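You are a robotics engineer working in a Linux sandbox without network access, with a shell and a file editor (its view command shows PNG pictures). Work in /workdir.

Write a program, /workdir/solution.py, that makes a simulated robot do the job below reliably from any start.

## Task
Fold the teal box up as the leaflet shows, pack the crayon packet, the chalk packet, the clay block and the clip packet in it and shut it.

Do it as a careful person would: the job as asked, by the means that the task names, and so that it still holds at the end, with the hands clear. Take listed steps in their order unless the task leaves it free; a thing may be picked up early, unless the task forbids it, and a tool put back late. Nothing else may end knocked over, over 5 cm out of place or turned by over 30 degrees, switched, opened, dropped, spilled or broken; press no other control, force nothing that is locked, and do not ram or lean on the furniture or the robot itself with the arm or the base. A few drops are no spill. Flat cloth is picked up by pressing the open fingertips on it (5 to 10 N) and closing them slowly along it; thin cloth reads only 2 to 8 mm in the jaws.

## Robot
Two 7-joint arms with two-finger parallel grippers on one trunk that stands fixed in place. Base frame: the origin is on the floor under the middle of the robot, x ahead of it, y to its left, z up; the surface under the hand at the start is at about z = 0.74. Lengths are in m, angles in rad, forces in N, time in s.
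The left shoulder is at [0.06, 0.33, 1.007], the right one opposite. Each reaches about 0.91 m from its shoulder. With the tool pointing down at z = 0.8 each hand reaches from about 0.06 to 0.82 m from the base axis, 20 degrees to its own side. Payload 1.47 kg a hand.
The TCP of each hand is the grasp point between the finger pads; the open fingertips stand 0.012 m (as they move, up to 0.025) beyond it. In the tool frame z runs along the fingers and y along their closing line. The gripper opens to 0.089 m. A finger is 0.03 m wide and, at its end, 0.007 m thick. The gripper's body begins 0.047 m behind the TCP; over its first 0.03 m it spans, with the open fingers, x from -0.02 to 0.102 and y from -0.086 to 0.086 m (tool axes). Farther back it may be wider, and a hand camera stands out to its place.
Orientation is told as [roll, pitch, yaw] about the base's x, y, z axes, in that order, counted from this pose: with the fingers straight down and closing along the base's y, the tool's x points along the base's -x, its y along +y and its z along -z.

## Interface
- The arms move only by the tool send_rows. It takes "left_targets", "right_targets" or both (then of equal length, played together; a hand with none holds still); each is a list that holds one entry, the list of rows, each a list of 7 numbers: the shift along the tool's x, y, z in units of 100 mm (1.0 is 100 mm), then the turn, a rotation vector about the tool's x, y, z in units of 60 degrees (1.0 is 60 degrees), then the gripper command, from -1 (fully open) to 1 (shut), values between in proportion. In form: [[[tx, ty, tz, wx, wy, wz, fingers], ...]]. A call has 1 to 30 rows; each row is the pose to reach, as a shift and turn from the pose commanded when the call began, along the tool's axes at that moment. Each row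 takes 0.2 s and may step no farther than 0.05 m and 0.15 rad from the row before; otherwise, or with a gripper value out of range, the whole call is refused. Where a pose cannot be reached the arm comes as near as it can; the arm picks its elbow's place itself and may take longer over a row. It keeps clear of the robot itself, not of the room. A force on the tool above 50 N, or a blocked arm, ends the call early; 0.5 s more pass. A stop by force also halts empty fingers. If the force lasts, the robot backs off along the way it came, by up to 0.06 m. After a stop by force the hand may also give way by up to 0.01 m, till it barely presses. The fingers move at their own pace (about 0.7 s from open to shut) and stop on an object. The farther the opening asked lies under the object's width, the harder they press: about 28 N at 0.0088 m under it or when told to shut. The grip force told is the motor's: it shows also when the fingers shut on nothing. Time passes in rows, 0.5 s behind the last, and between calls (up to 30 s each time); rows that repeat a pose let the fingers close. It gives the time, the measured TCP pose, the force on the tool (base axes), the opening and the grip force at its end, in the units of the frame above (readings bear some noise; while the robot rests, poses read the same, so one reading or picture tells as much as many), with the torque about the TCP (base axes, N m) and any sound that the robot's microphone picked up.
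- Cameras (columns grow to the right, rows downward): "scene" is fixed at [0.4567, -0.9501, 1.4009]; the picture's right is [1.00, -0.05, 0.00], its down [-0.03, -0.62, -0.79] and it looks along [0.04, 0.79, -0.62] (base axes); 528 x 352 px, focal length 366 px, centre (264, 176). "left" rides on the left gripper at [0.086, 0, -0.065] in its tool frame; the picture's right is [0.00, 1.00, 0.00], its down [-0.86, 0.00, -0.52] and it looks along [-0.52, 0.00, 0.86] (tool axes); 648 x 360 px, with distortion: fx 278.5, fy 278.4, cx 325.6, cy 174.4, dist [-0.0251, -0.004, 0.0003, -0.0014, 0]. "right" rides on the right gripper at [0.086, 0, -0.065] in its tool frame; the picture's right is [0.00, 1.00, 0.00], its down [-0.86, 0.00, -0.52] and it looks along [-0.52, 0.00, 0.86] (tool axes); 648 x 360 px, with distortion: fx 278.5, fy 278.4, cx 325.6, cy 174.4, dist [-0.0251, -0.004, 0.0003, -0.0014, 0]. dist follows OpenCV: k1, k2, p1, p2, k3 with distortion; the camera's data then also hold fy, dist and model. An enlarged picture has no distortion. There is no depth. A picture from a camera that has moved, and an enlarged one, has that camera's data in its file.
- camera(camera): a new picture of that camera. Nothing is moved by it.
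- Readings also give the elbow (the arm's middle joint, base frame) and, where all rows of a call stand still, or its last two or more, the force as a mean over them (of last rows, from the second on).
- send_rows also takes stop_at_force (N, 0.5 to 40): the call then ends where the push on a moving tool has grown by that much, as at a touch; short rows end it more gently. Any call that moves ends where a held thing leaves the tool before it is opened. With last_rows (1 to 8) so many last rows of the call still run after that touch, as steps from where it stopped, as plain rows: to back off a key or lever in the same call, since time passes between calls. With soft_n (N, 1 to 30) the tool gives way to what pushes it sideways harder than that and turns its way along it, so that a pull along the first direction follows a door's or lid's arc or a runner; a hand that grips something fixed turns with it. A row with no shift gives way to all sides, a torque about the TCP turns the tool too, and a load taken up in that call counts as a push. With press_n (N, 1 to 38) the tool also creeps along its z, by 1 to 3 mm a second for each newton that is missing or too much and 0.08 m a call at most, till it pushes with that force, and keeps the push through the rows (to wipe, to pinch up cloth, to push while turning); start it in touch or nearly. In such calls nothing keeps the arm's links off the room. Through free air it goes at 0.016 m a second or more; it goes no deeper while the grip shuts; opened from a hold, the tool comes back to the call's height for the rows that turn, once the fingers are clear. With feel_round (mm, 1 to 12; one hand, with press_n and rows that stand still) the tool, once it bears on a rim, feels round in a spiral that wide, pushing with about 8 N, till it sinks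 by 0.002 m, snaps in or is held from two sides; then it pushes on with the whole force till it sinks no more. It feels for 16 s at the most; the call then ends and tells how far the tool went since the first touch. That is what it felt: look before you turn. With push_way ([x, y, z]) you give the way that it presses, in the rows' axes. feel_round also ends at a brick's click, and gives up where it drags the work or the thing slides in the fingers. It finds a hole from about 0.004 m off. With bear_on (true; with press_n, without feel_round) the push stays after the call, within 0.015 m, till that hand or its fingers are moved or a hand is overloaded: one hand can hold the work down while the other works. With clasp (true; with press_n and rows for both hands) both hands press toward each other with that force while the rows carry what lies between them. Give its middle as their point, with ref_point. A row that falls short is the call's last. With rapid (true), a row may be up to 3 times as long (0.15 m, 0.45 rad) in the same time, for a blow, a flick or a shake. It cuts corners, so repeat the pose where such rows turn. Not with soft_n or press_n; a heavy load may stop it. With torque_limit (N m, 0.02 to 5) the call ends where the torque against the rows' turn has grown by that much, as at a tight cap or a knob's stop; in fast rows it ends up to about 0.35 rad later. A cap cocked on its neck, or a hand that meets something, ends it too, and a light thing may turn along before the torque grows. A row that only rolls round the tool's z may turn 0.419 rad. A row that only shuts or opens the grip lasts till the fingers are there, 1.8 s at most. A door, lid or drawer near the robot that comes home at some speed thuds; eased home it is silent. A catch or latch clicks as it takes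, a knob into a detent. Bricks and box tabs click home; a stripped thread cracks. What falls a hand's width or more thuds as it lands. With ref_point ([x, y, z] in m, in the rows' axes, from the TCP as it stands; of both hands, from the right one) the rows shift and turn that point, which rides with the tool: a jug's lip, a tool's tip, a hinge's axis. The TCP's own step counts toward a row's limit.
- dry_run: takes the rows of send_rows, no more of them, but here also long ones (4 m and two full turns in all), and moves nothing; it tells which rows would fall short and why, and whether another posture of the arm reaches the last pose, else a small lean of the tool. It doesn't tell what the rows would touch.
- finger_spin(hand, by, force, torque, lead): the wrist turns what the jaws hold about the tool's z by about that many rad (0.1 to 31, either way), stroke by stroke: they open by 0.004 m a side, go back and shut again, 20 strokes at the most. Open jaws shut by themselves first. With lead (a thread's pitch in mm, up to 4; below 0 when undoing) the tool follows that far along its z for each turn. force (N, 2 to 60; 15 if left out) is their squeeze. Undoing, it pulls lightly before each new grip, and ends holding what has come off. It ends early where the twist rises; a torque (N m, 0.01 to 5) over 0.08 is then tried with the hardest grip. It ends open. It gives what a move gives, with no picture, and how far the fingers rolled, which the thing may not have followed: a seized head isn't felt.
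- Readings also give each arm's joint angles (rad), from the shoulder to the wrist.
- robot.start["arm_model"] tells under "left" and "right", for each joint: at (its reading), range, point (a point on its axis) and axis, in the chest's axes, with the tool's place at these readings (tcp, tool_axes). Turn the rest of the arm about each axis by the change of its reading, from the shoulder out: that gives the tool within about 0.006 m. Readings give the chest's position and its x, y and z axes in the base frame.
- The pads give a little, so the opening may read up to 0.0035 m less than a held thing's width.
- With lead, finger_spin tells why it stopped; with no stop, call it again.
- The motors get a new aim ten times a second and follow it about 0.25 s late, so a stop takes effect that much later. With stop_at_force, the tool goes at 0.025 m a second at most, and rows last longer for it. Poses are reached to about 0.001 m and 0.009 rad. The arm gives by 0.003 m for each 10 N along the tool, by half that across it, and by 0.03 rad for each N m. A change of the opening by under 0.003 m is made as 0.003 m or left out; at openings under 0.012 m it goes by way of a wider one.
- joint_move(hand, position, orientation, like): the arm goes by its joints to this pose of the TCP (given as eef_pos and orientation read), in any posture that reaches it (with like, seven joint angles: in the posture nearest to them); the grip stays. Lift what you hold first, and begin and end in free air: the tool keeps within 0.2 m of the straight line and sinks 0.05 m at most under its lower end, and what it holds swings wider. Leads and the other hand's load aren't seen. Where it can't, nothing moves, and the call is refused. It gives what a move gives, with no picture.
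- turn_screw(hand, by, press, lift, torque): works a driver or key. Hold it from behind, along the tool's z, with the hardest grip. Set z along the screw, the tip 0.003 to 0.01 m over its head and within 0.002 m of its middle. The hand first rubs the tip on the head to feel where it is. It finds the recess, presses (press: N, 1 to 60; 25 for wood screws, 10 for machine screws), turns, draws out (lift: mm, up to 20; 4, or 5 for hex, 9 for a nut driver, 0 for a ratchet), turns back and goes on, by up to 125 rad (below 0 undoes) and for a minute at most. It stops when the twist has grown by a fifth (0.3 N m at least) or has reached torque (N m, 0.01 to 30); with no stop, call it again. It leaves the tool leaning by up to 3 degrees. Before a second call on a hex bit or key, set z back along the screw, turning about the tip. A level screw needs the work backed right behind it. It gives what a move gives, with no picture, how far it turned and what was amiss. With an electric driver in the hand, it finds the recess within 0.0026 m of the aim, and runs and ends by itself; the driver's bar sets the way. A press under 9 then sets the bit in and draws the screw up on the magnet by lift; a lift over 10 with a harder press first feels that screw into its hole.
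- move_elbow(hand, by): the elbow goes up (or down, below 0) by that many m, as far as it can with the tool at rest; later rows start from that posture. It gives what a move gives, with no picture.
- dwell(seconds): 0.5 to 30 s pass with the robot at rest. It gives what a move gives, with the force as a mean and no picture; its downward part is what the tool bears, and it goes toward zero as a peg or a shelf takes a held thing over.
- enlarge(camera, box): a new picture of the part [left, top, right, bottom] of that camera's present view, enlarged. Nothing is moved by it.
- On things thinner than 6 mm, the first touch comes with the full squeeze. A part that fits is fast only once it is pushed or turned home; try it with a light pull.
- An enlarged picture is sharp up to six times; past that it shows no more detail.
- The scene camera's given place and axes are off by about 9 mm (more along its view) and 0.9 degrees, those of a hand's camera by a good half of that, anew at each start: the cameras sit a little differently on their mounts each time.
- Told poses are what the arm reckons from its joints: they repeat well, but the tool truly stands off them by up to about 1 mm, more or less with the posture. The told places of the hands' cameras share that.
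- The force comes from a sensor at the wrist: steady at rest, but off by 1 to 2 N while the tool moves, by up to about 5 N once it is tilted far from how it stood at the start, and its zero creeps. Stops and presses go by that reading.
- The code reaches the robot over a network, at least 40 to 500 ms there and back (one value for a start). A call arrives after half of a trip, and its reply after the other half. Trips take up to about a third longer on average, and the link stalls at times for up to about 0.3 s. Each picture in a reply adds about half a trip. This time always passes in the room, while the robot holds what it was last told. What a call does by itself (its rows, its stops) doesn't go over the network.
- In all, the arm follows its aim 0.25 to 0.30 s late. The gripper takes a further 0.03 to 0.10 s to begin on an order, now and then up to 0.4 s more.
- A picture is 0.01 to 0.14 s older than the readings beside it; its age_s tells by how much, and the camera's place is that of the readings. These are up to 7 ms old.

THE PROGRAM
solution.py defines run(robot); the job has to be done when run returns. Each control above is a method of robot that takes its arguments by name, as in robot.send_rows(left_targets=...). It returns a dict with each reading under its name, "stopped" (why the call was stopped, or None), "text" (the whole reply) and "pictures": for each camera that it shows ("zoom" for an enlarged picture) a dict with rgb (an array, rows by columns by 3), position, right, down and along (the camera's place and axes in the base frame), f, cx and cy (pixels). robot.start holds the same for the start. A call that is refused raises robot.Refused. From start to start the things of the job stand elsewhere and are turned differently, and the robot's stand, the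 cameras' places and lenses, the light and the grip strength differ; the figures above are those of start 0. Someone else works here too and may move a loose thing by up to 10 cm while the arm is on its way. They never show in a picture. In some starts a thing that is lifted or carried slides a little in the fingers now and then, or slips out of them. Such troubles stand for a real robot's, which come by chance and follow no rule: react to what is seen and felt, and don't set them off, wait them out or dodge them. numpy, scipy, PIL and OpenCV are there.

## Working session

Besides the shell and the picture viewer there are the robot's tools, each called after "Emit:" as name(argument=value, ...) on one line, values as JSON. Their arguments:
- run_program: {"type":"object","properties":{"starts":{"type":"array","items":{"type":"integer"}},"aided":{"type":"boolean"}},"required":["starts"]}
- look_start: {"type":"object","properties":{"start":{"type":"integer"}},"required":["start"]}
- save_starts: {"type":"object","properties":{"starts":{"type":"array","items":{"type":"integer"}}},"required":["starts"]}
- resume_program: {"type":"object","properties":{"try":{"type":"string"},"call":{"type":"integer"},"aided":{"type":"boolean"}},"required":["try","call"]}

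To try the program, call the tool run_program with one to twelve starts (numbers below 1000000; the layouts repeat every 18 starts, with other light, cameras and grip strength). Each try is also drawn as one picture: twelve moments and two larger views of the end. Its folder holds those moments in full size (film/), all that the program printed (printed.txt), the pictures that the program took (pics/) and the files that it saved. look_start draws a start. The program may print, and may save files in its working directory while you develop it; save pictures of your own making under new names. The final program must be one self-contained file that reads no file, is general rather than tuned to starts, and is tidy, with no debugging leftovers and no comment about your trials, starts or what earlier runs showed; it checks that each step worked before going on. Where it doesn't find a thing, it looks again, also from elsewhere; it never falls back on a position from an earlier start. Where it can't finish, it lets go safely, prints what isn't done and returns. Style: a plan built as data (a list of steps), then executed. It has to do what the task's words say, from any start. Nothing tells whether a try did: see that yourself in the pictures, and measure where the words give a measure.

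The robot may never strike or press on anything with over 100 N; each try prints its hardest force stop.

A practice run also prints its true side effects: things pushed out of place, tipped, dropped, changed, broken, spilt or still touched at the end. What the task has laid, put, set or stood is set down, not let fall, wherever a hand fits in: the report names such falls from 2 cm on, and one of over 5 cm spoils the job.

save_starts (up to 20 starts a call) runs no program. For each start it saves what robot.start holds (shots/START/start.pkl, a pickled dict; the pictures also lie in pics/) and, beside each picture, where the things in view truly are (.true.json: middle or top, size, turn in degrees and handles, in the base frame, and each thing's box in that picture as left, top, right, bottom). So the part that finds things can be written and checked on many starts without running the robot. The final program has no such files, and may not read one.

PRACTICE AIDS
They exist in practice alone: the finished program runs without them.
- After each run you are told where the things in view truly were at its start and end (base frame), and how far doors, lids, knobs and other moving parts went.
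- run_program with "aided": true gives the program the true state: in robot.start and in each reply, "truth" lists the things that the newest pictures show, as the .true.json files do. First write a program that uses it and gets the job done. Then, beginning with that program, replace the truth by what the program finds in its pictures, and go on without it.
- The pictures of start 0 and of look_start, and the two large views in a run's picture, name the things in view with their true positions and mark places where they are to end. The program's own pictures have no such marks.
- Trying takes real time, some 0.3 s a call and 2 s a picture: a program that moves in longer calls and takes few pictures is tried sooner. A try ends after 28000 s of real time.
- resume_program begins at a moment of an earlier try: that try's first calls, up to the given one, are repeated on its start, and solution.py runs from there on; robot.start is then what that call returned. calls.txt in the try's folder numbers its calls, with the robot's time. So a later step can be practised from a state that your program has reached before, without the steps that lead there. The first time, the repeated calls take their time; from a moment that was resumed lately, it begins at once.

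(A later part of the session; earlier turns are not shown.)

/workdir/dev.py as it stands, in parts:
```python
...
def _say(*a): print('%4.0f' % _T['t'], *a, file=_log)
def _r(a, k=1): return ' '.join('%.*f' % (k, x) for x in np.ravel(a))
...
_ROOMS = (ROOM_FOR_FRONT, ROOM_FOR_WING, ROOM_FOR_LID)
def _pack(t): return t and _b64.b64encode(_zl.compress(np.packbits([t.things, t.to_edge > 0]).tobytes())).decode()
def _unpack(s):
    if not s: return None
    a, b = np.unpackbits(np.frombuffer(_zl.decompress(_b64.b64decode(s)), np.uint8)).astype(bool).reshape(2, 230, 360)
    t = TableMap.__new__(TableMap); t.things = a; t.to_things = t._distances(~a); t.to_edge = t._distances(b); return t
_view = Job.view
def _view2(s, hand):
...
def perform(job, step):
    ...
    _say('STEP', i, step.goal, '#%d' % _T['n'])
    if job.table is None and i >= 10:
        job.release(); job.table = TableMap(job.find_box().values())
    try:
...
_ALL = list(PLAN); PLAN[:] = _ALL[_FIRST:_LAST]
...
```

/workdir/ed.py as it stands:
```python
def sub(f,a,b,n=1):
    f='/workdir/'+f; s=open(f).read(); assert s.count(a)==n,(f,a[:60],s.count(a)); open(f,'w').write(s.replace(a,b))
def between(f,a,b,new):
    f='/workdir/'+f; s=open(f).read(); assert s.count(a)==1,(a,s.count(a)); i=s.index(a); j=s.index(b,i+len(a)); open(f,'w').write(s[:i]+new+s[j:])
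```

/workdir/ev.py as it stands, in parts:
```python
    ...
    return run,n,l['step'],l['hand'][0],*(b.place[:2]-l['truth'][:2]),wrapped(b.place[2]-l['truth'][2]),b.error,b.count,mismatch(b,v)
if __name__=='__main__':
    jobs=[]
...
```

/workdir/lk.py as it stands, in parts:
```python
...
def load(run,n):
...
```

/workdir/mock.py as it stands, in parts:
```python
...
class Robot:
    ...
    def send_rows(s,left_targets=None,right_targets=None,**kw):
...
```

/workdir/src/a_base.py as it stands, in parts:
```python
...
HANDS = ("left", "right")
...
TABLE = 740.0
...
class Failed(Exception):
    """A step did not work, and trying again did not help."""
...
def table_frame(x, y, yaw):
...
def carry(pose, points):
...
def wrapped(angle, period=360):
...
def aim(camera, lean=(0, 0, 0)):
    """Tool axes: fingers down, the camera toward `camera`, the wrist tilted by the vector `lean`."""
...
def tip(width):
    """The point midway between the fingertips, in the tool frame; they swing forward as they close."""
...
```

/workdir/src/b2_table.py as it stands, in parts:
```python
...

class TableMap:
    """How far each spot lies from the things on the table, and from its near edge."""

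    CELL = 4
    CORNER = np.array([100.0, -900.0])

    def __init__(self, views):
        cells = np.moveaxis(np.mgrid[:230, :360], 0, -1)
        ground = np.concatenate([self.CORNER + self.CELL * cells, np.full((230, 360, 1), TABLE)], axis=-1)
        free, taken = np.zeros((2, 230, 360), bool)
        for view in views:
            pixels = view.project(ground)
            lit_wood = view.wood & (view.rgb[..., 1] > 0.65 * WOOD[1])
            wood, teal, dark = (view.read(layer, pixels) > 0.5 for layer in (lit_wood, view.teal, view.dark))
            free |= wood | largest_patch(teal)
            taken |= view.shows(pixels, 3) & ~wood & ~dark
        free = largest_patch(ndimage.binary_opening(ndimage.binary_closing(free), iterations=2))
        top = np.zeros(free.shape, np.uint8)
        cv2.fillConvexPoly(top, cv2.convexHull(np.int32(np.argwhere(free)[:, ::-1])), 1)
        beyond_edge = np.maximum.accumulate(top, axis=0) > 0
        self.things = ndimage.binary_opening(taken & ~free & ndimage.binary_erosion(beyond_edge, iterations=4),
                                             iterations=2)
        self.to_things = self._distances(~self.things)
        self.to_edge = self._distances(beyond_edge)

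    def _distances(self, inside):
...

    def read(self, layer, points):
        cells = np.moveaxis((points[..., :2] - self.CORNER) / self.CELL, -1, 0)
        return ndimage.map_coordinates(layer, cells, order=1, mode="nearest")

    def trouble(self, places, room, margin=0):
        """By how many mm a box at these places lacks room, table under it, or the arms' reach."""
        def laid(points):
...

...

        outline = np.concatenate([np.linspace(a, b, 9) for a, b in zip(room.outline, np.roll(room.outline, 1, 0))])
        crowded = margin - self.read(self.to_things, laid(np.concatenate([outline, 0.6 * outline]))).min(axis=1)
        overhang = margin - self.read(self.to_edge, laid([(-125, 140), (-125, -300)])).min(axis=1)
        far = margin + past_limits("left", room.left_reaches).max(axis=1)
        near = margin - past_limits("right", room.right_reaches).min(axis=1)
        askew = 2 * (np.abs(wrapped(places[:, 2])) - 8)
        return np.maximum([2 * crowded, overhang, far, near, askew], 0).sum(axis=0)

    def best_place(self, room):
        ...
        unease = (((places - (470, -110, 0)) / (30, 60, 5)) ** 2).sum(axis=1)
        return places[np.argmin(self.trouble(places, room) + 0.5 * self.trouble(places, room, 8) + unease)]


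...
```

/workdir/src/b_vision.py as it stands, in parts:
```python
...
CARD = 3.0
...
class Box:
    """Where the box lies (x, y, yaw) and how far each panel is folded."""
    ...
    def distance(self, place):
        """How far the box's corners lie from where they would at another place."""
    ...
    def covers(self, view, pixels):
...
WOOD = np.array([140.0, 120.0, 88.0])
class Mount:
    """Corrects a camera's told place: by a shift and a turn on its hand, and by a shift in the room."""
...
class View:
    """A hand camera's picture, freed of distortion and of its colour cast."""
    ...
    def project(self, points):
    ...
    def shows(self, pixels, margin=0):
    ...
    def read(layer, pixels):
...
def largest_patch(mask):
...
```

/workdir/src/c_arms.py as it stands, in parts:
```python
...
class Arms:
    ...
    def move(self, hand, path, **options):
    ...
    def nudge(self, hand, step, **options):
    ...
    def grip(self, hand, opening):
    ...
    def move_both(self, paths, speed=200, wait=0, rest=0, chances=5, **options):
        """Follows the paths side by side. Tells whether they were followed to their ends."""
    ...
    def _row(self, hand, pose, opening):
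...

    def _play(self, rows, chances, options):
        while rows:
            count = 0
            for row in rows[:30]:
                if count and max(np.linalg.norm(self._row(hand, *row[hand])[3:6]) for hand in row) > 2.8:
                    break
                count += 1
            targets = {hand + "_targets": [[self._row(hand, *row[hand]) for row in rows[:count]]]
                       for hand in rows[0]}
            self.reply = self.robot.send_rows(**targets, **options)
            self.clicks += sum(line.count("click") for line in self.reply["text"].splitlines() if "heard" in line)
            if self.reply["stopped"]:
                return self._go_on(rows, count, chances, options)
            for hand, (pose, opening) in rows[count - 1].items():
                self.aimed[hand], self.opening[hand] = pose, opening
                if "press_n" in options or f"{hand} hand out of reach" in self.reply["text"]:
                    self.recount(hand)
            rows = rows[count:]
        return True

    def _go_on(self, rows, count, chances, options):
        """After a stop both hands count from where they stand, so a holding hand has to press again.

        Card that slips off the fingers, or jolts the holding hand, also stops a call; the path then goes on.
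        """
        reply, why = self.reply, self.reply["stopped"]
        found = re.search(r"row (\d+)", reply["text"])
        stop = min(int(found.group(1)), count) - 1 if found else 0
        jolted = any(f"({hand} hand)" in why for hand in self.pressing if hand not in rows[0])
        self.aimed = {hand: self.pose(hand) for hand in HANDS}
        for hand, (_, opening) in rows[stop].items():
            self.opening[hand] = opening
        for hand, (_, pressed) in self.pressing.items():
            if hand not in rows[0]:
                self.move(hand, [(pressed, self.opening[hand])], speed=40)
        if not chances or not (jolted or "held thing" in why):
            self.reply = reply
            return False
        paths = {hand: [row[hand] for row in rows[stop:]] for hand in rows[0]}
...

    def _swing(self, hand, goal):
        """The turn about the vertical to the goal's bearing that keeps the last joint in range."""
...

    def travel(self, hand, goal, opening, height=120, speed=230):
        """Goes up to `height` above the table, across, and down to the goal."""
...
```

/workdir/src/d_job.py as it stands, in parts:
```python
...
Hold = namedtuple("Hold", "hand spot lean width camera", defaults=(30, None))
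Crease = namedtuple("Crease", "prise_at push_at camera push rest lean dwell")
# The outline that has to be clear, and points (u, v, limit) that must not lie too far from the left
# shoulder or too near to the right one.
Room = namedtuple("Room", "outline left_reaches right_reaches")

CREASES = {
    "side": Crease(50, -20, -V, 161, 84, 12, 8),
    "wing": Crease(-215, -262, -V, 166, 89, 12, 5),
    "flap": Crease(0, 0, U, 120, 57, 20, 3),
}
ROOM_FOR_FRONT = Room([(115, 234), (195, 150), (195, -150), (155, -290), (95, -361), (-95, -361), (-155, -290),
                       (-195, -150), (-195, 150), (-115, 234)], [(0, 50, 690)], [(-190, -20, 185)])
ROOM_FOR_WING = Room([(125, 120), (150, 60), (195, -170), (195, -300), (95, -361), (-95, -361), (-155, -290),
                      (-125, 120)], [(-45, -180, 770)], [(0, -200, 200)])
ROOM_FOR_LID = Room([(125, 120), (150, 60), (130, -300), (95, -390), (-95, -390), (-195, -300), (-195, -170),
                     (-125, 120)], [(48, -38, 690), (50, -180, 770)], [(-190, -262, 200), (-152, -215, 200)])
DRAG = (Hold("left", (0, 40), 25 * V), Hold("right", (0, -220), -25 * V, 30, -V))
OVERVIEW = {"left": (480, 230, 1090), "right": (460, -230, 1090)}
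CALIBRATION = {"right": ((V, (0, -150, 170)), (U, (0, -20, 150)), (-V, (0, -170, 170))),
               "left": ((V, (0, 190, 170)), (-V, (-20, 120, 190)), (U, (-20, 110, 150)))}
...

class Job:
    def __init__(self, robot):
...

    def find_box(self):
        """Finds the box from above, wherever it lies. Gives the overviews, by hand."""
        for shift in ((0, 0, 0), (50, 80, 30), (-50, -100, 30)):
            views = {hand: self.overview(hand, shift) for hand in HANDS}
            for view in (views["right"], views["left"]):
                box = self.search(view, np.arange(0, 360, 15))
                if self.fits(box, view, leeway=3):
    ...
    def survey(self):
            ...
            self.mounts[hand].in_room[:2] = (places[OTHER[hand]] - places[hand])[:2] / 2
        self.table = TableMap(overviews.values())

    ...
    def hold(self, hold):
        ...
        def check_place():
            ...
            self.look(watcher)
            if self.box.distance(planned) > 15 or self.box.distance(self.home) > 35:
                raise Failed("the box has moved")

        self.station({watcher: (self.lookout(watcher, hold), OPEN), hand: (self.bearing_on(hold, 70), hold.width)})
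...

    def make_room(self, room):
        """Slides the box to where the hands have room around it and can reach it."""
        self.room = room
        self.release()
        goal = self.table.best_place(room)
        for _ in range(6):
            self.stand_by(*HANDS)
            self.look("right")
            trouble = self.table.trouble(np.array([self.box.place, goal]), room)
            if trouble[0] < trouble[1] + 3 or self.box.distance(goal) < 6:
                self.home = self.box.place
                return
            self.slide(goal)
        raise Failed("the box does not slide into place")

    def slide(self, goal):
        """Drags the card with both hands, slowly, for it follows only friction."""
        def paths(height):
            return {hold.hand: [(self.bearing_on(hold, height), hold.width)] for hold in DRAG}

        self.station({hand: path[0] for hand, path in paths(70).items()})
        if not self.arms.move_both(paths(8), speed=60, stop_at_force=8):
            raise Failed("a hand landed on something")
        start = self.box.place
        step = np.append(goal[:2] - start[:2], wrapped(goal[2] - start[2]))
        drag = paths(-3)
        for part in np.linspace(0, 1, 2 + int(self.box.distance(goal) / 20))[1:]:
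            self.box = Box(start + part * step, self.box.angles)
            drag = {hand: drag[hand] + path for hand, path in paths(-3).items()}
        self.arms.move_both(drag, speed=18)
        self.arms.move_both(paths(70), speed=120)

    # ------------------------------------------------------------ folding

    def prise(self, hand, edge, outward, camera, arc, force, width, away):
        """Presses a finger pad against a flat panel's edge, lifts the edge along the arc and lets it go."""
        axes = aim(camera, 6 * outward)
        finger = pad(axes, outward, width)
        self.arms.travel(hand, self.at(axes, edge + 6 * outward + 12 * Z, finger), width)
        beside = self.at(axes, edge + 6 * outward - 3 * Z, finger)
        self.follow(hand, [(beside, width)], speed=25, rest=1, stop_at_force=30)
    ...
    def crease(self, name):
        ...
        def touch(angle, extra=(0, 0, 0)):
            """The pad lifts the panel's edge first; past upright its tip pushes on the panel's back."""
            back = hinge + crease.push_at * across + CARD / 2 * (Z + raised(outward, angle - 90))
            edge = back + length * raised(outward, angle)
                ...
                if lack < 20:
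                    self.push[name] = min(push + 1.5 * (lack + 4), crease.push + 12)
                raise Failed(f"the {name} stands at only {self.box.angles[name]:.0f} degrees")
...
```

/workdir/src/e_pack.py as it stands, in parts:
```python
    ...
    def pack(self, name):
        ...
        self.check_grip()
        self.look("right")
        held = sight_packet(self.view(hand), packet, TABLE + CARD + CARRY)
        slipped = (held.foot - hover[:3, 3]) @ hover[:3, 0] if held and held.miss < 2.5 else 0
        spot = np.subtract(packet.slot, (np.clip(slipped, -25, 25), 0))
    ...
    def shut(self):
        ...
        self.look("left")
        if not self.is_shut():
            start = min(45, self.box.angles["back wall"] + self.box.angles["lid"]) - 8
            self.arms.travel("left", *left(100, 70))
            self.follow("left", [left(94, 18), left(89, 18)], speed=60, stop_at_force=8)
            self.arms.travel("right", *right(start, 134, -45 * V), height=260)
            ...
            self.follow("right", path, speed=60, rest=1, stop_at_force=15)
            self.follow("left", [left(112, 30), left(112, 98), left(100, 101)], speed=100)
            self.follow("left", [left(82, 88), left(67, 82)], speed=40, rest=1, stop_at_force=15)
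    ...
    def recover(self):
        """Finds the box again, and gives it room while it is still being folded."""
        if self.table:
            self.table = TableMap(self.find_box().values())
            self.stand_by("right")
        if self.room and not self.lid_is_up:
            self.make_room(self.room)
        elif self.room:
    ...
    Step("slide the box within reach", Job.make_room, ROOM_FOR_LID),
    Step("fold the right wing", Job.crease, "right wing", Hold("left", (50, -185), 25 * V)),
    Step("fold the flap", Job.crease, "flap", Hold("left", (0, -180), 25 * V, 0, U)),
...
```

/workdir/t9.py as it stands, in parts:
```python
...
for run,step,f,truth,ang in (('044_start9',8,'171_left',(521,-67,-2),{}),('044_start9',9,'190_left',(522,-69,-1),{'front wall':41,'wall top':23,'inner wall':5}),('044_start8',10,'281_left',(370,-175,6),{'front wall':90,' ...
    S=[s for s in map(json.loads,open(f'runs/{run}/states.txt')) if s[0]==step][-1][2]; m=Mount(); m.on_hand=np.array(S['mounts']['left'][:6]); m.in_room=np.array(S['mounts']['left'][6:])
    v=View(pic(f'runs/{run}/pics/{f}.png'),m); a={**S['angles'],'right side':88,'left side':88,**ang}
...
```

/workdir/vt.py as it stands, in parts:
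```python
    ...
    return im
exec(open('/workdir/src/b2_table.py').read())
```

```bash
cd /workdir && cat > tm.py <<'E'
from vt import *
import base64,zlib
src=open('src/d_job.py').read(); exec(src[:src.index('class Job')])
def unpack(s):
    a,b=np.unpackbits(np.frombuffer(zlib.decompress(base64.b64decode(s)),np.uint8)).astype(bool).reshape(2,230,360)
    t=TableMap.__new__(TableMap); t.things=a; t.to_things=t._distances(~a); t.to_edge=t._distances(b); return t
def table(run): return unpack(json.loads(open(f'runs/{run}/states.txt').readline())[2]['table'])
def show(t,name):
    im=np.full((230,360,3),200,np.uint8); im[t.to_edge<0]=60; im[t.things]=(0,0,200); im=cv2.resize(im,None,fx=2,fy=2,interpolation=0)
    P=lambda p:np.int32(((np.array(p)[...,:2]-t.CORNER)/2)[...,::-1])
    for room,c in ((ROOM_FOR_FRONT,(0,120,0)),(ROOM_FOR_WING,(200,0,0)),(ROOM_FOR_LID,(200,0,200))):
        g=t.best_place(room); print(name,g,t.trouble(g[None],room).round(),end='  ')
        cv2.polylines(im,[P(carry(table_frame(*g),[(*p,0) for p in room.outline]))],True,c)
    print(); im=im[:400,60:660][::-1,::-1].copy(); cv2.putText(im,name,(5,20),0,0.7,(0,0,0)); return cv2.resize(im,None,fx=.7,fy=.7,interpolation=cv2.INTER_AREA)
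if __name__=='__main__':
    ims=[show(table(r),r[4:]) for r in sys.argv[1:]]
    while len(ims)%3: ims.append(ims[0]*0)
    cv2.imwrite('v/m.png',np.vstack([np.hstack(ims[i:i+3]) for i in range(0,len(ims),3)]))
E
python3 tm.py 049_start{8,11,13,1,3,16}
python3 - <<'E'
import json,glob,numpy as np
for s in range(18):
    T={}
    for f in glob.glob(f'/workdir/shots/{s}/pics/*.true.json')+glob.glob(f'/workdir/shots/{s+18}/pics/*.true.json'):
        d=json.load(open(f)); d=d if isinstance(d,list) else d.get('things',d)
        for t in d: T[t['name']]=t
    g=lambda n:(np.round(1000*np.array(T[n]['centre'][:2])).astype(int).tolist(),round(T[n]['yaw'])) if n in T else None
    print(s,g('teal box'),g('order board'),g('box leaflet'),[n for n in T if 'teal' not in n and 'packet' not in n and n not in('order board','box leaflet','clay block')])
print(T['order board'].get('size'),T['box leaflet'].get('size'))
E
```

```text
start8 [ 365. -170.   -4.] [0.]  start8 [400. -90.  -8.] [0.]  start8 [ 405. -125.    8.] [0.]  
start11 [ 440. -295.    0.] [0.]  start11 [ 425. -190.   -4.] [0.]  start11 [ 380. -190.    4.] [24.]  
start13 [ 475. -265.    0.] [0.]  start13 [ 480. -150.    0.] [0.]  start13 [ 480. -145.    0.] [36.]  
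start1 [ 465. -245.    0.] [0.]  start1 [ 470. -135.    0.] [0.]  start1 [ 430. -130.    4.] [0.]  
start3 [ 430. -205.   -4.] [0.]  start3 [ 470. -110.    0.] [0.]  start3 [ 415. -135.    4.] [0.]  
start16 [ 450. -165.    0.] [0.]  start16 [ 470. -110.    0.] [0.]  start16 [490. -75.   4.] [0.]  
0 ([462, -216], -157) ([644, 118], -88) None []
1 ([495, -277], -152) ([623, 141], -175) ([832, -285], -77) []
2 ([564, -101], 166) None None []
3 ([457, -299], 148) None None []
4 ([454, -167], -165) ([468, 216], -109) None []
5 ([490, -139], -152) None ([829, -214], -74) []
6 ([522, -118], 171) ([528, 284], 12) None []
7 ([507, -209], -177) ([543, 151], 141) None []
8 ([392, -173], -172) ([387, 219], 129) ([671, -289], -89) []
9 ([515, -69], 178) ([649, 301], 118) None []
10 ([450, -154], -161) ([648, 208], 66) None []
11 ([490, -276], 180) ([504, 36], -88) ([741, -370], -93) []
12 ([533, -158], 177) ([511, 183], -117) None []
13 ([571, -254], -169) ([636, 69], 91) None []
14 ([499, -67], 160) ([546, 279], -8) None []
15 ([421, -174], 176) ([565, 243], -88) None []
16 ([508, -237], 149) ([612, 177], 95) None []
17 ([523, -226], 178) None None []Traceback (most recent call last):
  File "<stdin>", line 9, in <module>
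KeyError: 'order board'
```

View /workdir/v/m.png

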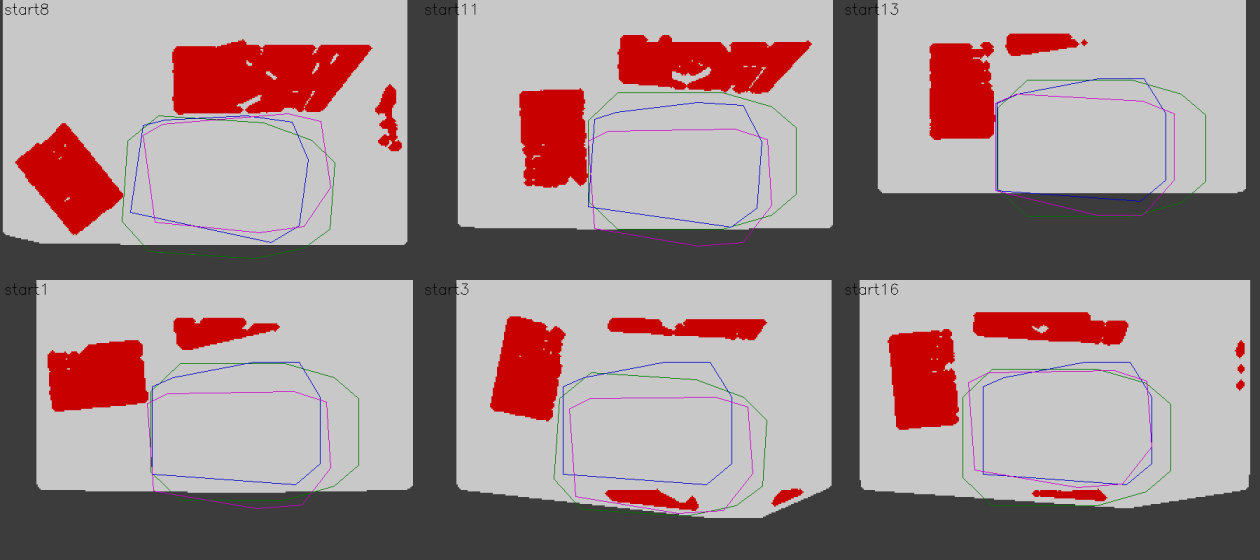

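```bash
cd /workdir && cat p1.py | head -30; cat > p1.py <<'E'
def _probe(job, thing=None):
    def drag(step, depth, speed, spots=(170, -320), width=60):
        holds = (Hold("left", (0, spots[0]), np.zeros(3), width, U), Hold("right", (0, spots[1]), np.zeros(3), width, -V))
        def paths(height):
            return {h.hand: [(job.at(aim(h.camera), (*h.spot, height), tip(width)), width)] for h in holds}
        job.station({hand: path[0] for hand, path in paths(70).items()})
        job.arms.move_both(paths(8), speed=80)
        start = job.box.place.copy(); step = np.array(step, float)
        drag = paths(depth)
        for part in np.linspace(0, 1, 2 + int(job.box.distance(start + step) / 20))[1:]:
            job.box = Box(start + part * step, job.box.angles)
            drag = {hand: drag[hand] + path for hand, path in paths(depth).items()}
        job.arms.move_both(drag, speed=speed, rest=2)
        job.arms.move_both(paths(70), speed=120)
        job.box = Box(start + step / 2, job.box.angles)
        job.stand_by(*HANDS); job.look("right")
        _say("DRAG", step, depth, speed, spots, "->", _r(job.box.place - start))
    job.stand_by(*HANDS); job.look("right")
    drag((-40, 50, 20), -3, 25)
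    drag((0, 0, 6), -3, 25)
    drag((-15, 0, 0), -3, 25)
    drag((0, -15, 0), -3, 25)
    drag((15, 0, 0), 0, 25)
    drag((0, 0, -6), 0, 25)
    drag((0, -40, 0), 0, 50)
    drag((0, 0, 6), 0, 25, (170, -280))
PLAN[:] = [_ALL[1]]
_perform = lambda job, step: _probe(job)
E
PROBE=p1.py python3 build.py 1 2 049_start16
cat > t12.py <<'E'
from lk import *
ims=[]
for run in sys.argv[1:]:
    S=json.loads(open(f'runs/{run}/states.txt').readline())[2]
    fs=sorted((f for f in glob.glob(f'runs/{run}/pics/*.png') if '/000_' not in f),key=lambda f:int(f.split('/')[-1].split('_')[0]))[:2]
    ims.append(np.hstack([cv2.imread(f) for f in fs]))
cv2.imwrite('v/m.png',cv2.resize(np.vstack(ims),None,fx=.8,fy=.8))
E
python3 t12.py 049_start3 049_start16
```

```text
def _probe(job):
    a=job.arms; h='right'; rb=job.robot
    def truth():
        r=rb.camera(camera='scene'); b=[t for t in r['truth'] if t['name']=='teal box'][0]; return np.array([1000*b['centre'][0],1000*b['centre'][1],b['yaw']+180])
    job.box=Box(truth()); sg=-1
    for w,F,speed,lean in ((70,3,80,0),(70,15,80,0),(70,28,80,0),(70,7,15,0),(0,10,80,0),(89,10,80,0),(70,10,200,0),(70,10,80,25),(70,10,80,25),(30,10,80,0)):
        p=truth(); job.box=Box(p); ax=aim(-V,-lean*V); an=flank(ax,-V,w) if lean else tip(w)
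        a.travel(h,job.at(ax,(0,-45,8),an),w,height=20)
        a.move(h,[(job.at(ax,(0,-45,1.5),an),w)],speed=30)
        a.move(h,[(job.at(ax,(0,-45+sg*40,1.5),an),w)],speed=speed,wait=6,rest=1,press_n=F); f=a.force(h)
        a.nudge(h,30*Z); a.recount(h); print('w',w,'F',F,'speed',speed,'lean',lean,'cmd',sg*40,'moved',_r(truth()-p),'force',_r(f)); sg=-sg
    for lean in (6,12):
        for y in (-150,-230,-330,-400,-460):
            ax=aim(-V,-lean*U); a.travel(h,frame(ax,(420,y,800)),44,height=60)
            xs=np.arange(410,119,-10); r=rb.dry_run(right_targets=[[a._row(h,frame(ax,(x,y,765)),44) for x in xs]]); t=r['text']
            m=re.search(r'row (\d+)',t); print('lean',lean,'y',y,'first short x',m and xs[int(m.group(1))-1],t[:110] if y==-330 else '')
_ALL.append(Step('probe',_probe)); PLAN[:]=_ALL[-1:]
_state=lambda job:0
state time 37.8
18 37.8 s send_rows
19 37.9 s camera
```

View /workdir/v/m.png

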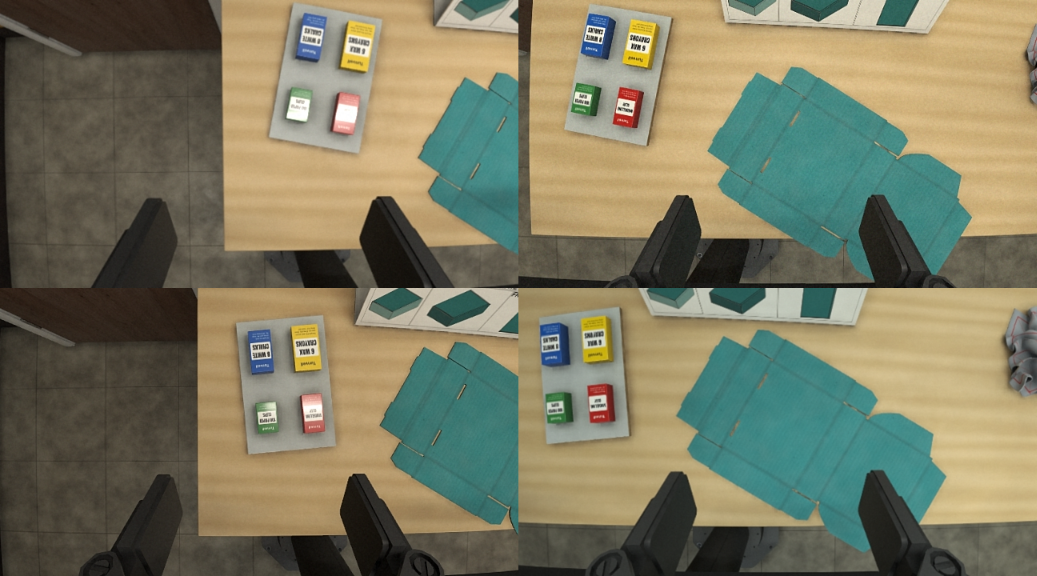

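Emit:
resume_program(try="049_start16", call=18, aided=true)

```text
start 16: the program ran to its end; ended at 151 s after 74 calls; force stops 0; side effects: none; picture: runs/050_start16/film.png
truly, at the start (base frame, m): teal box middle [0.508, -0.237, 0.741], turned 149.0 degrees; crayon packet middle [0.68, 0.138, 0.757], turned 95.0 degrees; teal box inside top [0.507, -0.239, 0.743], turned 149.0 degrees; chalk packet middle [0.672, 0.228, 0.759], turned 95.0 degrees; clay block middle [0.551, 0.127, 0.758], turned 95.0 degrees; clip packet middle [0.543, 0.216, 0.758], turned 95.0 degrees; teal box right side middle [0.398, -0.172, 0.741], turned to 0.0 degrees (shut 90.0, open 0.0); teal box right front ear middle [0.455, -0.075, 0.741], turned to -0.0 degrees (shut 90.0, open 0.0); teal box right back ear middle [0.34, -0.269, 0.741], turned to 0.0 degrees (shut 90.0, open 0.0); teal box front wall middle [0.566, -0.14, 0.741], turned to -0.0 degrees (shut 90.0, open 0.0); teal box wall top middle [0.581, -0.114, 0.741], turned to -0.0 degrees (shut 90.0, open 0.0); teal box back wall middle [0.45, -0.335, 0.741], turned to -0.0 degrees (shut 90.0, open 0.0); teal box inner wall middle [0.596, -0.089, 0.741], turned to -0.0 degrees (shut 90.0, open 0.0); order board middle [0.612, 0.177, 0.744], turned 95.0 degrees; teal box left side middle [0.618, -0.303, 0.741], turned to 0.0 degrees (shut 90.0, open 0.0); teal box right lid wing middle [0.292, -0.37, 0.741], turned to 0.0 degrees (shut 90.0, open 0.0)
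truly, at the end (base frame, m): teal box middle [0.482, -0.233, 0.742], turned 173.0 degrees; crayon packet middle [0.68, 0.138, 0.757], turned 95.0 degrees; teal box inside top [0.482, -0.235, 0.743], turned 173.0 degrees; chalk packet middle [0.672, 0.228, 0.759], turned 95.0 degrees; clay block middle [0.551, 0.127, 0.758], turned 95.0 degrees; clip packet middle [0.543, 0.216, 0.758], turned 95.0 degrees; teal box lid middle [0.454, -0.453, 0.741], turned to 0.0 degrees (shut 90.0, open 0.0); teal box back wall middle [0.467, -0.346, 0.741], turned to 0.0 degrees (shut 90.0, open 0.0); teal box left front ear middle [0.623, -0.138, 0.742], turned to 0.0 degrees (shut 90.0, open 0.0); teal box right lid wing middle [0.336, -0.441, 0.742], turned to 0.3 degrees (shut 90.0, open 0.0); teal box wall top middle [0.5, -0.091, 0.742], turned to 0.2 degrees (shut 90.0, open 0.0); teal box front wall middle [0.497, -0.121, 0.742], turned to -0.0 degrees (shut 90.0, open 0.0); teal box left lid wing middle [0.57, -0.471, 0.742], turned to 0.1 degrees (shut 90.0, open 0.0); teal box inner wall middle [0.504, -0.062, 0.742], turned to 0.0 degrees (shut 90.0, open 0.0); teal box right back ear middle [0.341, -0.328, 0.742], turned to 0.0 degrees (shut 90.0, open 0.0); teal box left back ear middle [0.594, -0.361, 0.742], turned to 0.0 degrees (shut 90.0, open 0.0)
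truly, parts that move: teal box right side turns from 90 (shut) to 0 (open) degrees: 0 at the start, 0 to 0 on the way, 0 at the end; teal box right front ear turns from 90 (shut) to 0 (open) degrees: -0 at the start, -0 to -0 on the way, 0 at the end; teal box right back ear turns from 90 (shut) to 0 (open) degrees: 0 at the start, 0 to 0 on the way, 0 at the end; teal box front wall turns from 90 (shut) to 0 (open) degrees: -0 at the start, -0.1 to -0 on the way, -0 at the end; teal box wall top turns from 90 (shut) to 0 (open) degrees: -0 at the start, -0 to 1 on the way, 0.2 at the end; teal box back wall turns from 90 (shut) to 0 (open) degrees: -0 at the start, -0 to 0.1 on the way, 0 at the end; teal box inner wall turns from 90 (shut) to 0 (open) degrees: -0 at the start, -0.1 to -0 on the way, 0 at the end; teal box left side turns from 90 (shut) to 0 (open) degrees: 0 at the start, 0 to 0.1 on the way, 0.1 at the end
The box is folded, packed and shut.
```

```bash
cd /workdir && grep -E "DRAG|>>|FAIL|off" runs/050_start16/log.txt | cut -c1-130 | head -50
```

```text
  39     >> left hand out of reach, approached as far as the arm can: row 4 (row 4: the arm is stretched; short by 0.012 m and 0.0
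  54    drag:1443 l 3.0 169.9 2.5 w60.9 F 2 -0 6 off6  
  54    drag:1443 r 0.0 -323.1 2.6 w62.6 F -6 -3 17 off6  
  54     >> held thing in row 3 (right hand):
  59 DRAG [-40.  50.  20.] -3 25 (170, -320) -> -33.6 45.3 17.7
  68    drag:1443 l 2.7 169.0 1.6 w60.9 F 2 -0 5 off5  
  68    drag:1443 r -1.0 -319.8 2.5 w62.6 F -6 3 15 off5  
  68     >> held thing in row 3 (right hand):
  74 DRAG [0. 0. 6.] -3 25 (170, -320) -> 0.5 1.0 4.6
  81    drag:1443 l 3.7 168.6 1.1 w60.9 F 2 -0 5 off5  
  81    drag:1443 r 5.8 -319.8 2.5 w61.6 F 4 2 10 off8  
  82     >> held thing in row 3 (right hand):
  87 DRAG [-15.   0.   0.] -3 25 (170, -320) -> -9.3 -0.0 0.4
  94    drag:1443 l 1.2 170.2 0.6 w61.6 F -0 1 5 off3  
  94    drag:1443 r 1.7 -317.2 2.4 w61.6 F -1 7 12 off6  
  95     >> held thing in row 3 (left hand): 
 100 DRAG [  0. -15.   0.] -3 25 (170, -320) -> 1.5 -11.5 0.1
 108     >> held thing in row 3 (right hand):
 113 DRAG [15.  0.  0.] 0 25 (170, -320) -> 11.1 -0.5 -0.3
 120    drag:1443 r 2.4 -320.3 2.8 w60.5 F 2 1 6 off3  
 126 DRAG [ 0.  0. -6.] 0 25 (170, -320) -> 3.3 -1.1 -3.2
 133    drag:1443 r 0.9 -318.3 2.9 w60.5 F -1 4 8 off3  
 138 DRAG [  0. -40.   0.] 0 50 (170, -320) -> 0.7 -28.7 0.1
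 146     >> held thing in row 3 (right hand):
 151 DRAG [0. 0. 6.] 0 25 (170, -280) -> 0.1 -0.5 3.9
```

```bash
cd /workdir && python3 - <<'E'
from ed import *
f='src/c_arms.py'
between(f,'    def _play(self','    def _swing(','''    def _play(self, rows, chances, options):
        count = 1
        while count < min(30, len(rows)):
            if max(np.linalg.norm(self._row(hand, *goal)[3:6]) for hand, goal in rows[count].items()) > 2.8:
                break
            count += 1
        targets = {hand + "_targets": [[self._row(hand, *row[hand]) for row in rows[:count]]] for hand in rows[0]}
        self.reply = reply = self.robot.send_rows(**targets, **options)
        self.clicks += sum(line.count("click") for line in reply["text"].splitlines() if "heard" in line)
        if reply["stopped"]:
            found = re.search(r"row (\\d+)", reply["stopped"])
            count = min(int(found.group(1)), count) - 1 if found else 0
            if not self._after_stop(rows[count]) or not chances:
                return False
            chances -= 1
        else:
            for hand, (pose, opening) in rows[count - 1].items():
                self.aimed[hand], self.opening[hand] = pose, opening
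                if "press_n" in options or f"{hand} hand out of reach" in reply["text"]:
                    self.recount(hand)
        rest = {hand: [row[hand] for row in rows[count:]] for hand in rows[0]}
        return count == len(rows) or self.move_both(rest, speed=240, chances=chances, **options)

    def _after_stop(self, row):
        """Both hands now count from where they stand, so a holding hand has to press again.

        Tells whether the path may go on, as it may when card slipped off the fingers or jolted the holding hand.
        """
        reply = self.reply
        self.aimed = {hand: self.pose(hand) for hand in HANDS}
        self.opening.update({hand: opening for hand, (_, opening) in row.items()})
        holders = [hand for hand in self.pressing if hand not in row]
        for hand in holders:
            self.move(hand, [(self.pressing[hand][1], self.opening[hand])], speed=40)
        self.reply = reply
        return any(words in reply["stopped"] for words in ["held thing", *(f"({hand} hand)" for hand in holders)])

''')
f='src/b2_table.py'
between(f,'class TableMap:','    def read(','''class TableMap:
    """Where the table's near edge runs, and how far each spot lies from the things that stand on it."""

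    CELL = 4
    CORNER = np.array([100.0, -900.0])

    def __init__(self, views, box):
        cells = np.moveaxis(np.mgrid[:230, :360], 0, -1)
        ground = np.concatenate([self.CORNER + self.CELL * cells, np.full((230, 360, 1), TABLE)], axis=-1)
        top, free, taken = np.zeros((3, 230, 360), bool)
        for view in views:
            pixels = view.project(ground)
            lit_wood = view.wood & (view.rgb[..., 1] > 0.65 * WOOD[1])
            lit, wood, dark = (view.read(layer, pixels) > 0.5 for layer in (lit_wood, view.table, view.dark))
            covered = box.covers(view, pixels.reshape(-1, 2)).reshape(wood.shape)
            top |= lit
            free |= wood | ndimage.binary_dilation(covered, iterations=3)
            taken |= view.shows(pixels, 3) & ~wood & ~dark
        top = ndimage.binary_opening(top, iterations=3)
        self.edge = np.percentile(ground[top.argmax(axis=0), 0, 0][top.any(axis=0)], 25)
        self.things = ndimage.binary_opening(taken & ~free & (ground[..., 0] > self.edge + 16), iterations=2)
        self.to_things = self.CELL * (ndimage.distance_transform_edt(~self.things)
                                      - ndimage.distance_transform_edt(self.things))

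''')
sub(f,'''    def read(self, layer, points):
        cells = np.moveaxis((points[..., :2] - self.CORNER) / self.CELL, -1, 0)
        return ndimage.map_coordinates(layer, cells, order=1, mode="nearest")
''','''    def clearance(self, points):
        cells = np.moveaxis((points - self.CORNER) / self.CELL, -1, 0)
        return ndimage.map_coordinates(self.to_things, cells, order=1, mode="nearest")
''')
sub(f,"margin - self.read(self.to_things, laid(np.concatenate([outline, 0.6 * outline]))).min(axis=1)","margin - self.clearance(laid(np.concatenate([outline, 0.6 * outline]))).min(axis=1)")
sub(f,"margin - self.read(self.to_edge, laid([(-125, 140), (-125, -300)])).min(axis=1)","margin + self.edge - laid([(-105, 90), (-105, -90), (-80, -300)])[..., 0].min(axis=1)")
sub(f,"askew = 2 * (np.abs(wrapped(places[:, 2])) - 8)","askew = 2 * np.maximum(-8 - wrapped(places[:, 2]), wrapped(places[:, 2]) - room.most_yaw)")
sub(f,"-8:9:4]","-8:17:4]")
sub(f,"0.5 * self.trouble(places, room, 8)","0.5 * self.trouble(places, room, 10)")
f='src/d_job.py'
sub(f,'"prise_at push_at camera push rest lean dwell"','"prise_at lift_at push_at camera push rest lean dwell"')
sub(f,'''# The outline that has to be clear, and points (u, v, limit) that must not lie too far from the left
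# shoulder or too near to the right one.
Room = namedtuple("Room", "outline left_reaches right_reaches")''','''# The outline that has to be clear; points (u, v, limit) that must not lie too far from the left
# shoulder or too near to the right one; and how far the box may be turned.
Room = namedtuple("Room", "outline left_reaches right_reaches most_yaw")''')
between(f,'CREASES = {','OVERVIEW =','''CREASES = {
    "side": Crease(50, 50, -20, -V, 161, 84, 12, 8),
    "wing": Crease(-215, -262, -262, -V, 167, 87, 12, 5),
    "flap": Crease(0, 0, 0, U, 121, 55, 20, 3),
}
ROOM_FOR_FRONT = Room([(30, 232), (110, 218), (195, 150), (195, -150), (155, -290), (95, -361), (-95, -361),
                       (-155, -290), (-195, -150), (-195, 150), (-110, 218), (-30, 232)],
                      [(0, 50, 690)], [(-200, 50, 225), (-160, 0, 215), (-110, -135, 215)], 8)
ROOM_FOR_WING = Room([(120, 110), (150, 60), (195, -170), (195, -300), (95, -361), (-95, -361), (-155, -290),
                      (-120, 110)], [(-45, -180, 770)], [(0, -200, 200)], 12)
ROOM_FOR_LID = Room([(120, 110), (150, 60), (130, -300), (95, -390), (-95, -390), (-195, -300), (-195, -170),
                     (-120, 110)], [(48, -38, 690), (50, -175, 800), (0, -180, 770)],
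                    [(-190, -262, 232), (-152, -215, 225)], 16)
''')
sub(f,"self.table = TableMap(overviews.values())","self.table = TableMap(overviews.values(), self.box)")
sub(f,'''        for shift in ((0, 0, 0), (50, 80, 30), (-50, -100, 30)):
''','''        yaws = self.box.place[2] + np.arange(-45, 46, 15) if self.table else np.arange(0, 360, 15)
        for shift in ((0, 0, 0), (50, 80, 30), (-50, -100, 30)):
''')
sub(f,"self.search(view, np.arange(0, 360, 15))","self.search(view, yaws)")
between(f,'    def make_room(self','    # ------------------------------------------------------------ folding','''    def make_room(self, room):
        """Moves the box to where the hands have room around it and can reach it."""
        self.room = room
        self.release()
        goal = self.table.best_place(room)
        for tolerance in (2, 3, 5, 8, 12, 16):
            self.stand_by(*HANDS)
            self.look("right")
            trouble = self.table.trouble(np.array([self.box.place, goal]), room)
            if trouble[0] < trouble[1] + tolerance or self.box.distance(goal) < 2 + tolerance:
                self.home = self.box.place
                return
            if self.box.angles["front wall"] > 80:
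                self.tow(goal)
            else:
                self.drag(goal)
        raise Failed("the box does not slide into place")

    def slide(self, hands, goal, overshoot, speed):
        """Moves the hands as if they were fixed to the box while it goes to the goal."""
        start = self.box.place
        step = np.append(goal[:2] - start[:2], wrapped(goal[2] - start[2]))
        parts = np.linspace(0, 1 + overshoot, 2 + int(self.box.distance(goal) / 20))[1:]
        moves = [table_frame(*start + part * step) @ np.linalg.inv(self.box.pose) for part in parts]
        self.arms.move_both({hand: [(move @ self.arms.aimed[hand], self.arms.opening[hand]) for move in moves]
                             for hand in hands}, speed=speed, rest=1)
        self.box = Box(start + step, self.box.angles)

    def drag(self, goal):
        """Drags the card under the fingertips of both hands; it lags a little, for it follows only friction."""
        front = 170 if self.box.angles["front wall"] < 10 else 20
        back = next((v for v in (-320, -280, -230) if carry(self.box.pose, v * V)[0] > self.table.edge + 45), -170)

        def fingertips(height):
            return {hand: [(self.at(aim(camera), (0, v, height), tip(60)), 60)]
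                    for hand, camera, v in (("left", U, front), ("right", -V, back))}

        self.station({hand: path[0] for hand, path in fingertips(70).items()})
        self.arms.move_both(fingertips(40), speed=80, stop_at_force=8)
        if not self.arms.move_both(fingertips(8), speed=60, stop_at_force=8):
            raise Failed("a hand landed on something")
        self.arms.move_both(fingertips(-2), speed=30)
        self.slide(HANDS, goal, 0.08 + 4 / self.box.distance(goal), speed=25)
        self.arms.move_both(fingertips(70), speed=120)

    def tow(self, goal):
        """Takes the box by its front wall and slides it."""
        hand = "left"

        def astride(height, width):
            return [(self.at(aim(U), (0, 83.5, height), tip(10)), width)]

        self.arms.travel(hand, *astride(70, 40)[0])
        self.follow(hand, astride(32, 40), speed=60, stop_at_force=5)
        if not 5 < self.arms.grip(hand, 0) < 15:
            raise Failed("the front wall was missed")
        self.slide([hand], goal, 0, speed=50)
        self.arms.grip(hand, 36)
        self.arms.nudge(hand, 50 * Z, speed=100)

''')
sub(f,"        self.arms.move_both(fingertips(40), speed=80, stop_at_force=8)\n","")
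sub(f,"            back = hinge + crease.push_at * across + CARD / 2","            along = np.interp(angle, (45, 120), (crease.lift_at, crease.push_at))\n            back = hinge + along * across + CARD / 2")
sub(f,"self.push[name] = min(push + 1.5 * (lack + 4), crease.push + 12)","self.push[name] = min(push + 1.2 * (lack + 1), crease.push + 12)")
f='src/e_pack.py'
between(f,'        if self.table:\n','\n\n# -----','''        if self.table:
            self.table = TableMap(self.find_box().values(), self.box)
        if self.room:
            self.make_room(self.room)
''')
sub(f,'''        self.look("right")
        held =''','''        self.look("right")
        self.check_home()
        held =''')
sub(f,'''        if not self.is_shut():
            start =''','''        if not self.is_shut():
            self.check_home()
            start =''')
sub(f,'Hold("left", (50, -185), 25 * V)','Hold("left", (50, -175), 35 * V)')
sub(f,"[left(94, 18), left(89, 18)]","[left(94, 24), left(89, 24)]")
sub(f,"[left(112, 30), left(112, 98)","[left(112, 34), left(112, 98)")
f='src/d_job.py'
sub(f,'''            if self.box.distance(planned) > 15 or self.box.distance(self.home) > 35:
                raise Failed("the box has moved")
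''','''            self.check_home()
            if self.box.distance(planned) > 15:
                raise Failed("the box has moved")
''')
sub(f,'''    def find_box(self):''','''    def check_home(self):
        if self.box.distance(self.home) > 35:
            raise Failed("the box has left its place")

    def find_box(self):''')
sub('dev.py',"def _pack(t): return t and _b64.b64encode(_zl.compress(np.packbits([t.things, t.to_edge > 0]).tobytes())).decode()","def _pack(t): return t and [_b64.b64encode(_zl.compress(np.packbits(t.things).tobytes())).decode(), float(t.edge)]")
between('dev.py',"    if not s: return None","_view = Job.view","""    if not isinstance(s, list): return None
    a = np.unpackbits(np.frombuffer(_zl.decompress(_b64.b64decode(s[0])), np.uint8)).astype(bool).reshape(230, 360)
    t = TableMap.__new__(TableMap); t.things = a; t.edge = s[1]; t.to_things = 4 * (ndimage.distance_transform_edt(~a) - ndimage.distance_transform_edt(a)); return t
""")
sub('dev.py',"""    if job.table is None and i >= 10:
        job.release(); job.table = TableMap(job.find_box().values())""","""    if job.table is None and i >= 1:
        job.release(); job.table = 1; job.table = TableMap(job.find_box().values(), job.box)""")
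E
cat > tm.py <<'E'
from lk import *
src=open('src/d_job.py').read(); exec(src[:src.index('class Job')])
def table(run,first=0):
    SS=[json.loads(l) for l in open(f'runs/{run}/states.txt')]; S=SS[0][2]
    fs=sorted((f for f in glob.glob(f'runs/{run}/pics/*.png') if '/000_' not in f),key=lambda f:int(f.split('/')[-1].split('_')[0]))[first:first+2]
    views=[]
    for f in fs:
        h='left' if 'left' in f else 'right'; m=Mount(); m.on_hand=np.array(S['mounts'][h][:6]); m.in_room=np.array(S['mounts'][h][6:]); views.append(View(pic(f),m))
    box=Box(S['place'])
    if first:
        l=load(run,first+2)[0]; box=Box(l['truth'],l['angles'])
    t0=time.time(); t=TableMap(views,box); return t
def show(t,name):
    im=np.full((230,360,3),200,np.uint8); im[:int((t.edge-100)/4)]=60; im[t.things]=(0,0,200); im=cv2.resize(im,None,fx=2,fy=2,interpolation=0)
    P=lambda p:np.int32(((np.array(p)[...,:2]-t.CORNER)/2)[...,::-1]); print(name,t.edge,end=' ')
    for room,c in ((ROOM_FOR_FRONT,(0,120,0)),(ROOM_FOR_WING,(200,0,0)),(ROOM_FOR_LID,(200,0,200))):
        g=t.best_place(room); print(g,t.trouble(g[None],room).round(),end='  ')
        cv2.polylines(im,[P(carry(table_frame(*g),[(*p,0) for p in room.outline]))],True,c)
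    print(); im=im[:400,60:660][::-1,::-1].copy(); cv2.putText(im,name,(5,20),0,0.7,(0,0,0)); return cv2.resize(im,None,fx=.55,fy=.55,interpolation=cv2.INTER_AREA)
if __name__=='__main__':
    ims=[show(table(*[(r+':0').split(':')[0],int((r+':0').split(':')[1])]),r[4:]) for r in sys.argv[1:]]
    while len(ims)%3: ims.append(ims[0]*0)
    cv2.imwrite('v/m.png',np.vstack([np.hstack(ims[i:i+3]) for i in range(0,len(ims),3)]))
E
time python3 tm.py 049_start{8,11,13,1,3,16} 049_start8:65 049_start1:90 049_start13:50
```

```text
start8 204.0 [ 375. -160.    0.] [7.]  [ 395. -110.   -8.] [0.]  [ 385. -165.   12.] [0.]  
start11 252.0 [ 440. -290.   -8.] [3.]  [ 435. -175.    0.] [0.]  [ 430. -175.    4.] [14.]  
start13 348.0 [ 465. -255.    0.] [0.]  [ 470. -140.    0.] [0.]  [ 480. -135.    0.] [0.]  
start1 300.0 [ 470. -230.    0.] [0.]  [ 470. -120.    0.] [0.]  [ 490. -115.    0.] [0.]  
start3 300.0 [ 460. -195.    0.] [0.]  [ 470. -110.    0.] [0.]  [ 490. -110.    0.] [0.]  
start16 300.0 [ 470. -160.    0.] [0.]  [ 470. -110.    0.] [0.]  [ 490. -110.    0.] [0.]  
start8:65 204.0 [ 385. -165.    4.] [0.]  [ 405. -110.   -4.] [0.]  [ 425. -145.    8.] [0.]  
start1:90 300.0 [ 470. -230.    0.] [0.]  [ 470. -120.    0.] [0.]  [ 490. -115.    0.] [0.]  
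start13:50 352.0 [ 470. -260.    0.] [0.]  [ 470. -140.    0.] [0.]  [ 480. -135.    0.] [0.]  
real	0m9.621s
user	0m12.611s
sys	0m0.803s
```

View /workdir/v/m.png

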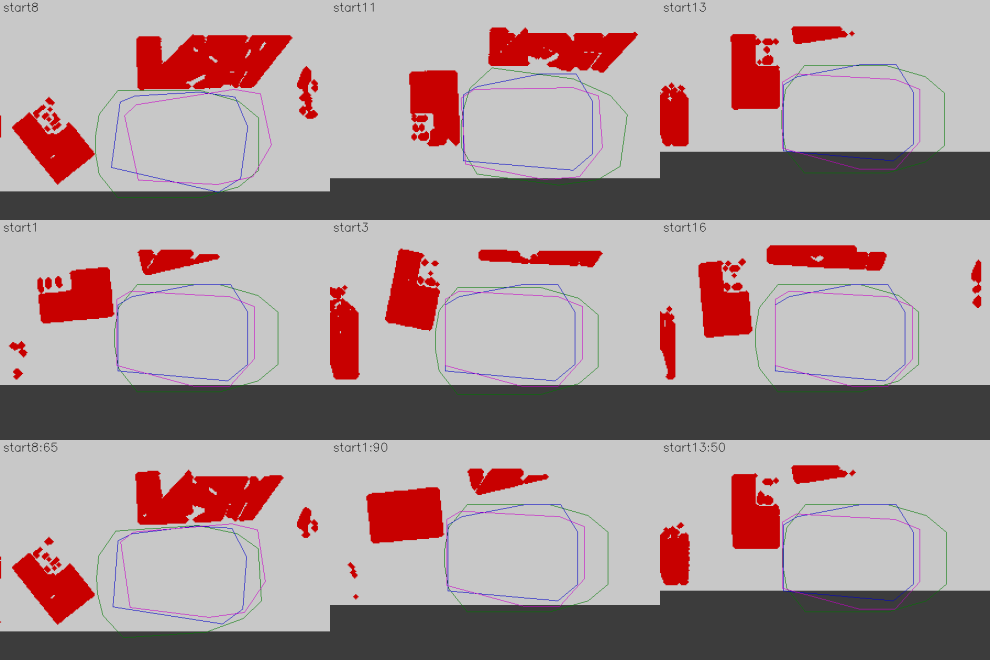

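```bash
cd /workdir && python3 - <<'E'
from ed import *
f='src/b2_table.py'
sub(f,"            taken |= view.shows(pixels, 3) & ~wood & ~dark\n","            taken |= view.shows(pixels, 3) & ~dark\n")
sub(f,"        top = ndimage.binary_opening(top, iterations=3)\n","        free = largest_patch(ndimage.binary_opening(ndimage.binary_closing(free), iterations=2))\n        top = ndimage.binary_opening(top, iterations=3)\n")
E
python3 tm.py 049_start{8,11,13,1,3,16} 049_start8:65 049_start1:90 049_start13:50
```

```text
start8 204.0 [ 375. -160.    0.] [7.]  [ 395. -110.   -8.] [0.]  [ 385. -165.   12.] [0.]  
start11 252.0 [ 440. -290.   -8.] [3.]  [ 435. -175.    0.] [0.]  [ 430. -175.    4.] [14.]  
start13 348.0 [ 465. -255.    0.] [0.]  [ 470. -140.    0.] [0.]  [ 480. -135.    0.] [0.]  
start1 300.0 [ 470. -230.    0.] [0.]  [ 470. -120.    0.] [0.]  [ 490. -115.    0.] [0.]  
start3 300.0 [ 460. -195.    0.] [0.]  [ 470. -110.    0.] [0.]  [ 490. -110.    0.] [0.]  
start16 300.0 [ 470. -160.    0.] [0.]  [ 470. -110.    0.] [0.]  [ 490. -110.    0.] [0.]  
start8:65 204.0 [ 385. -165.    4.] [0.]  [ 405. -110.   -4.] [0.]  [ 425. -145.    8.] [0.]  
start1:90 300.0 [ 470. -230.    0.] [0.]  [ 470. -120.    0.] [0.]  [ 490. -115.    0.] [0.]  
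start13:50 352.0 [ 470. -260.    0.] [0.]  [ 470. -140.    0.] [0.]  [ 480. -135.    0.] [0.]  
```

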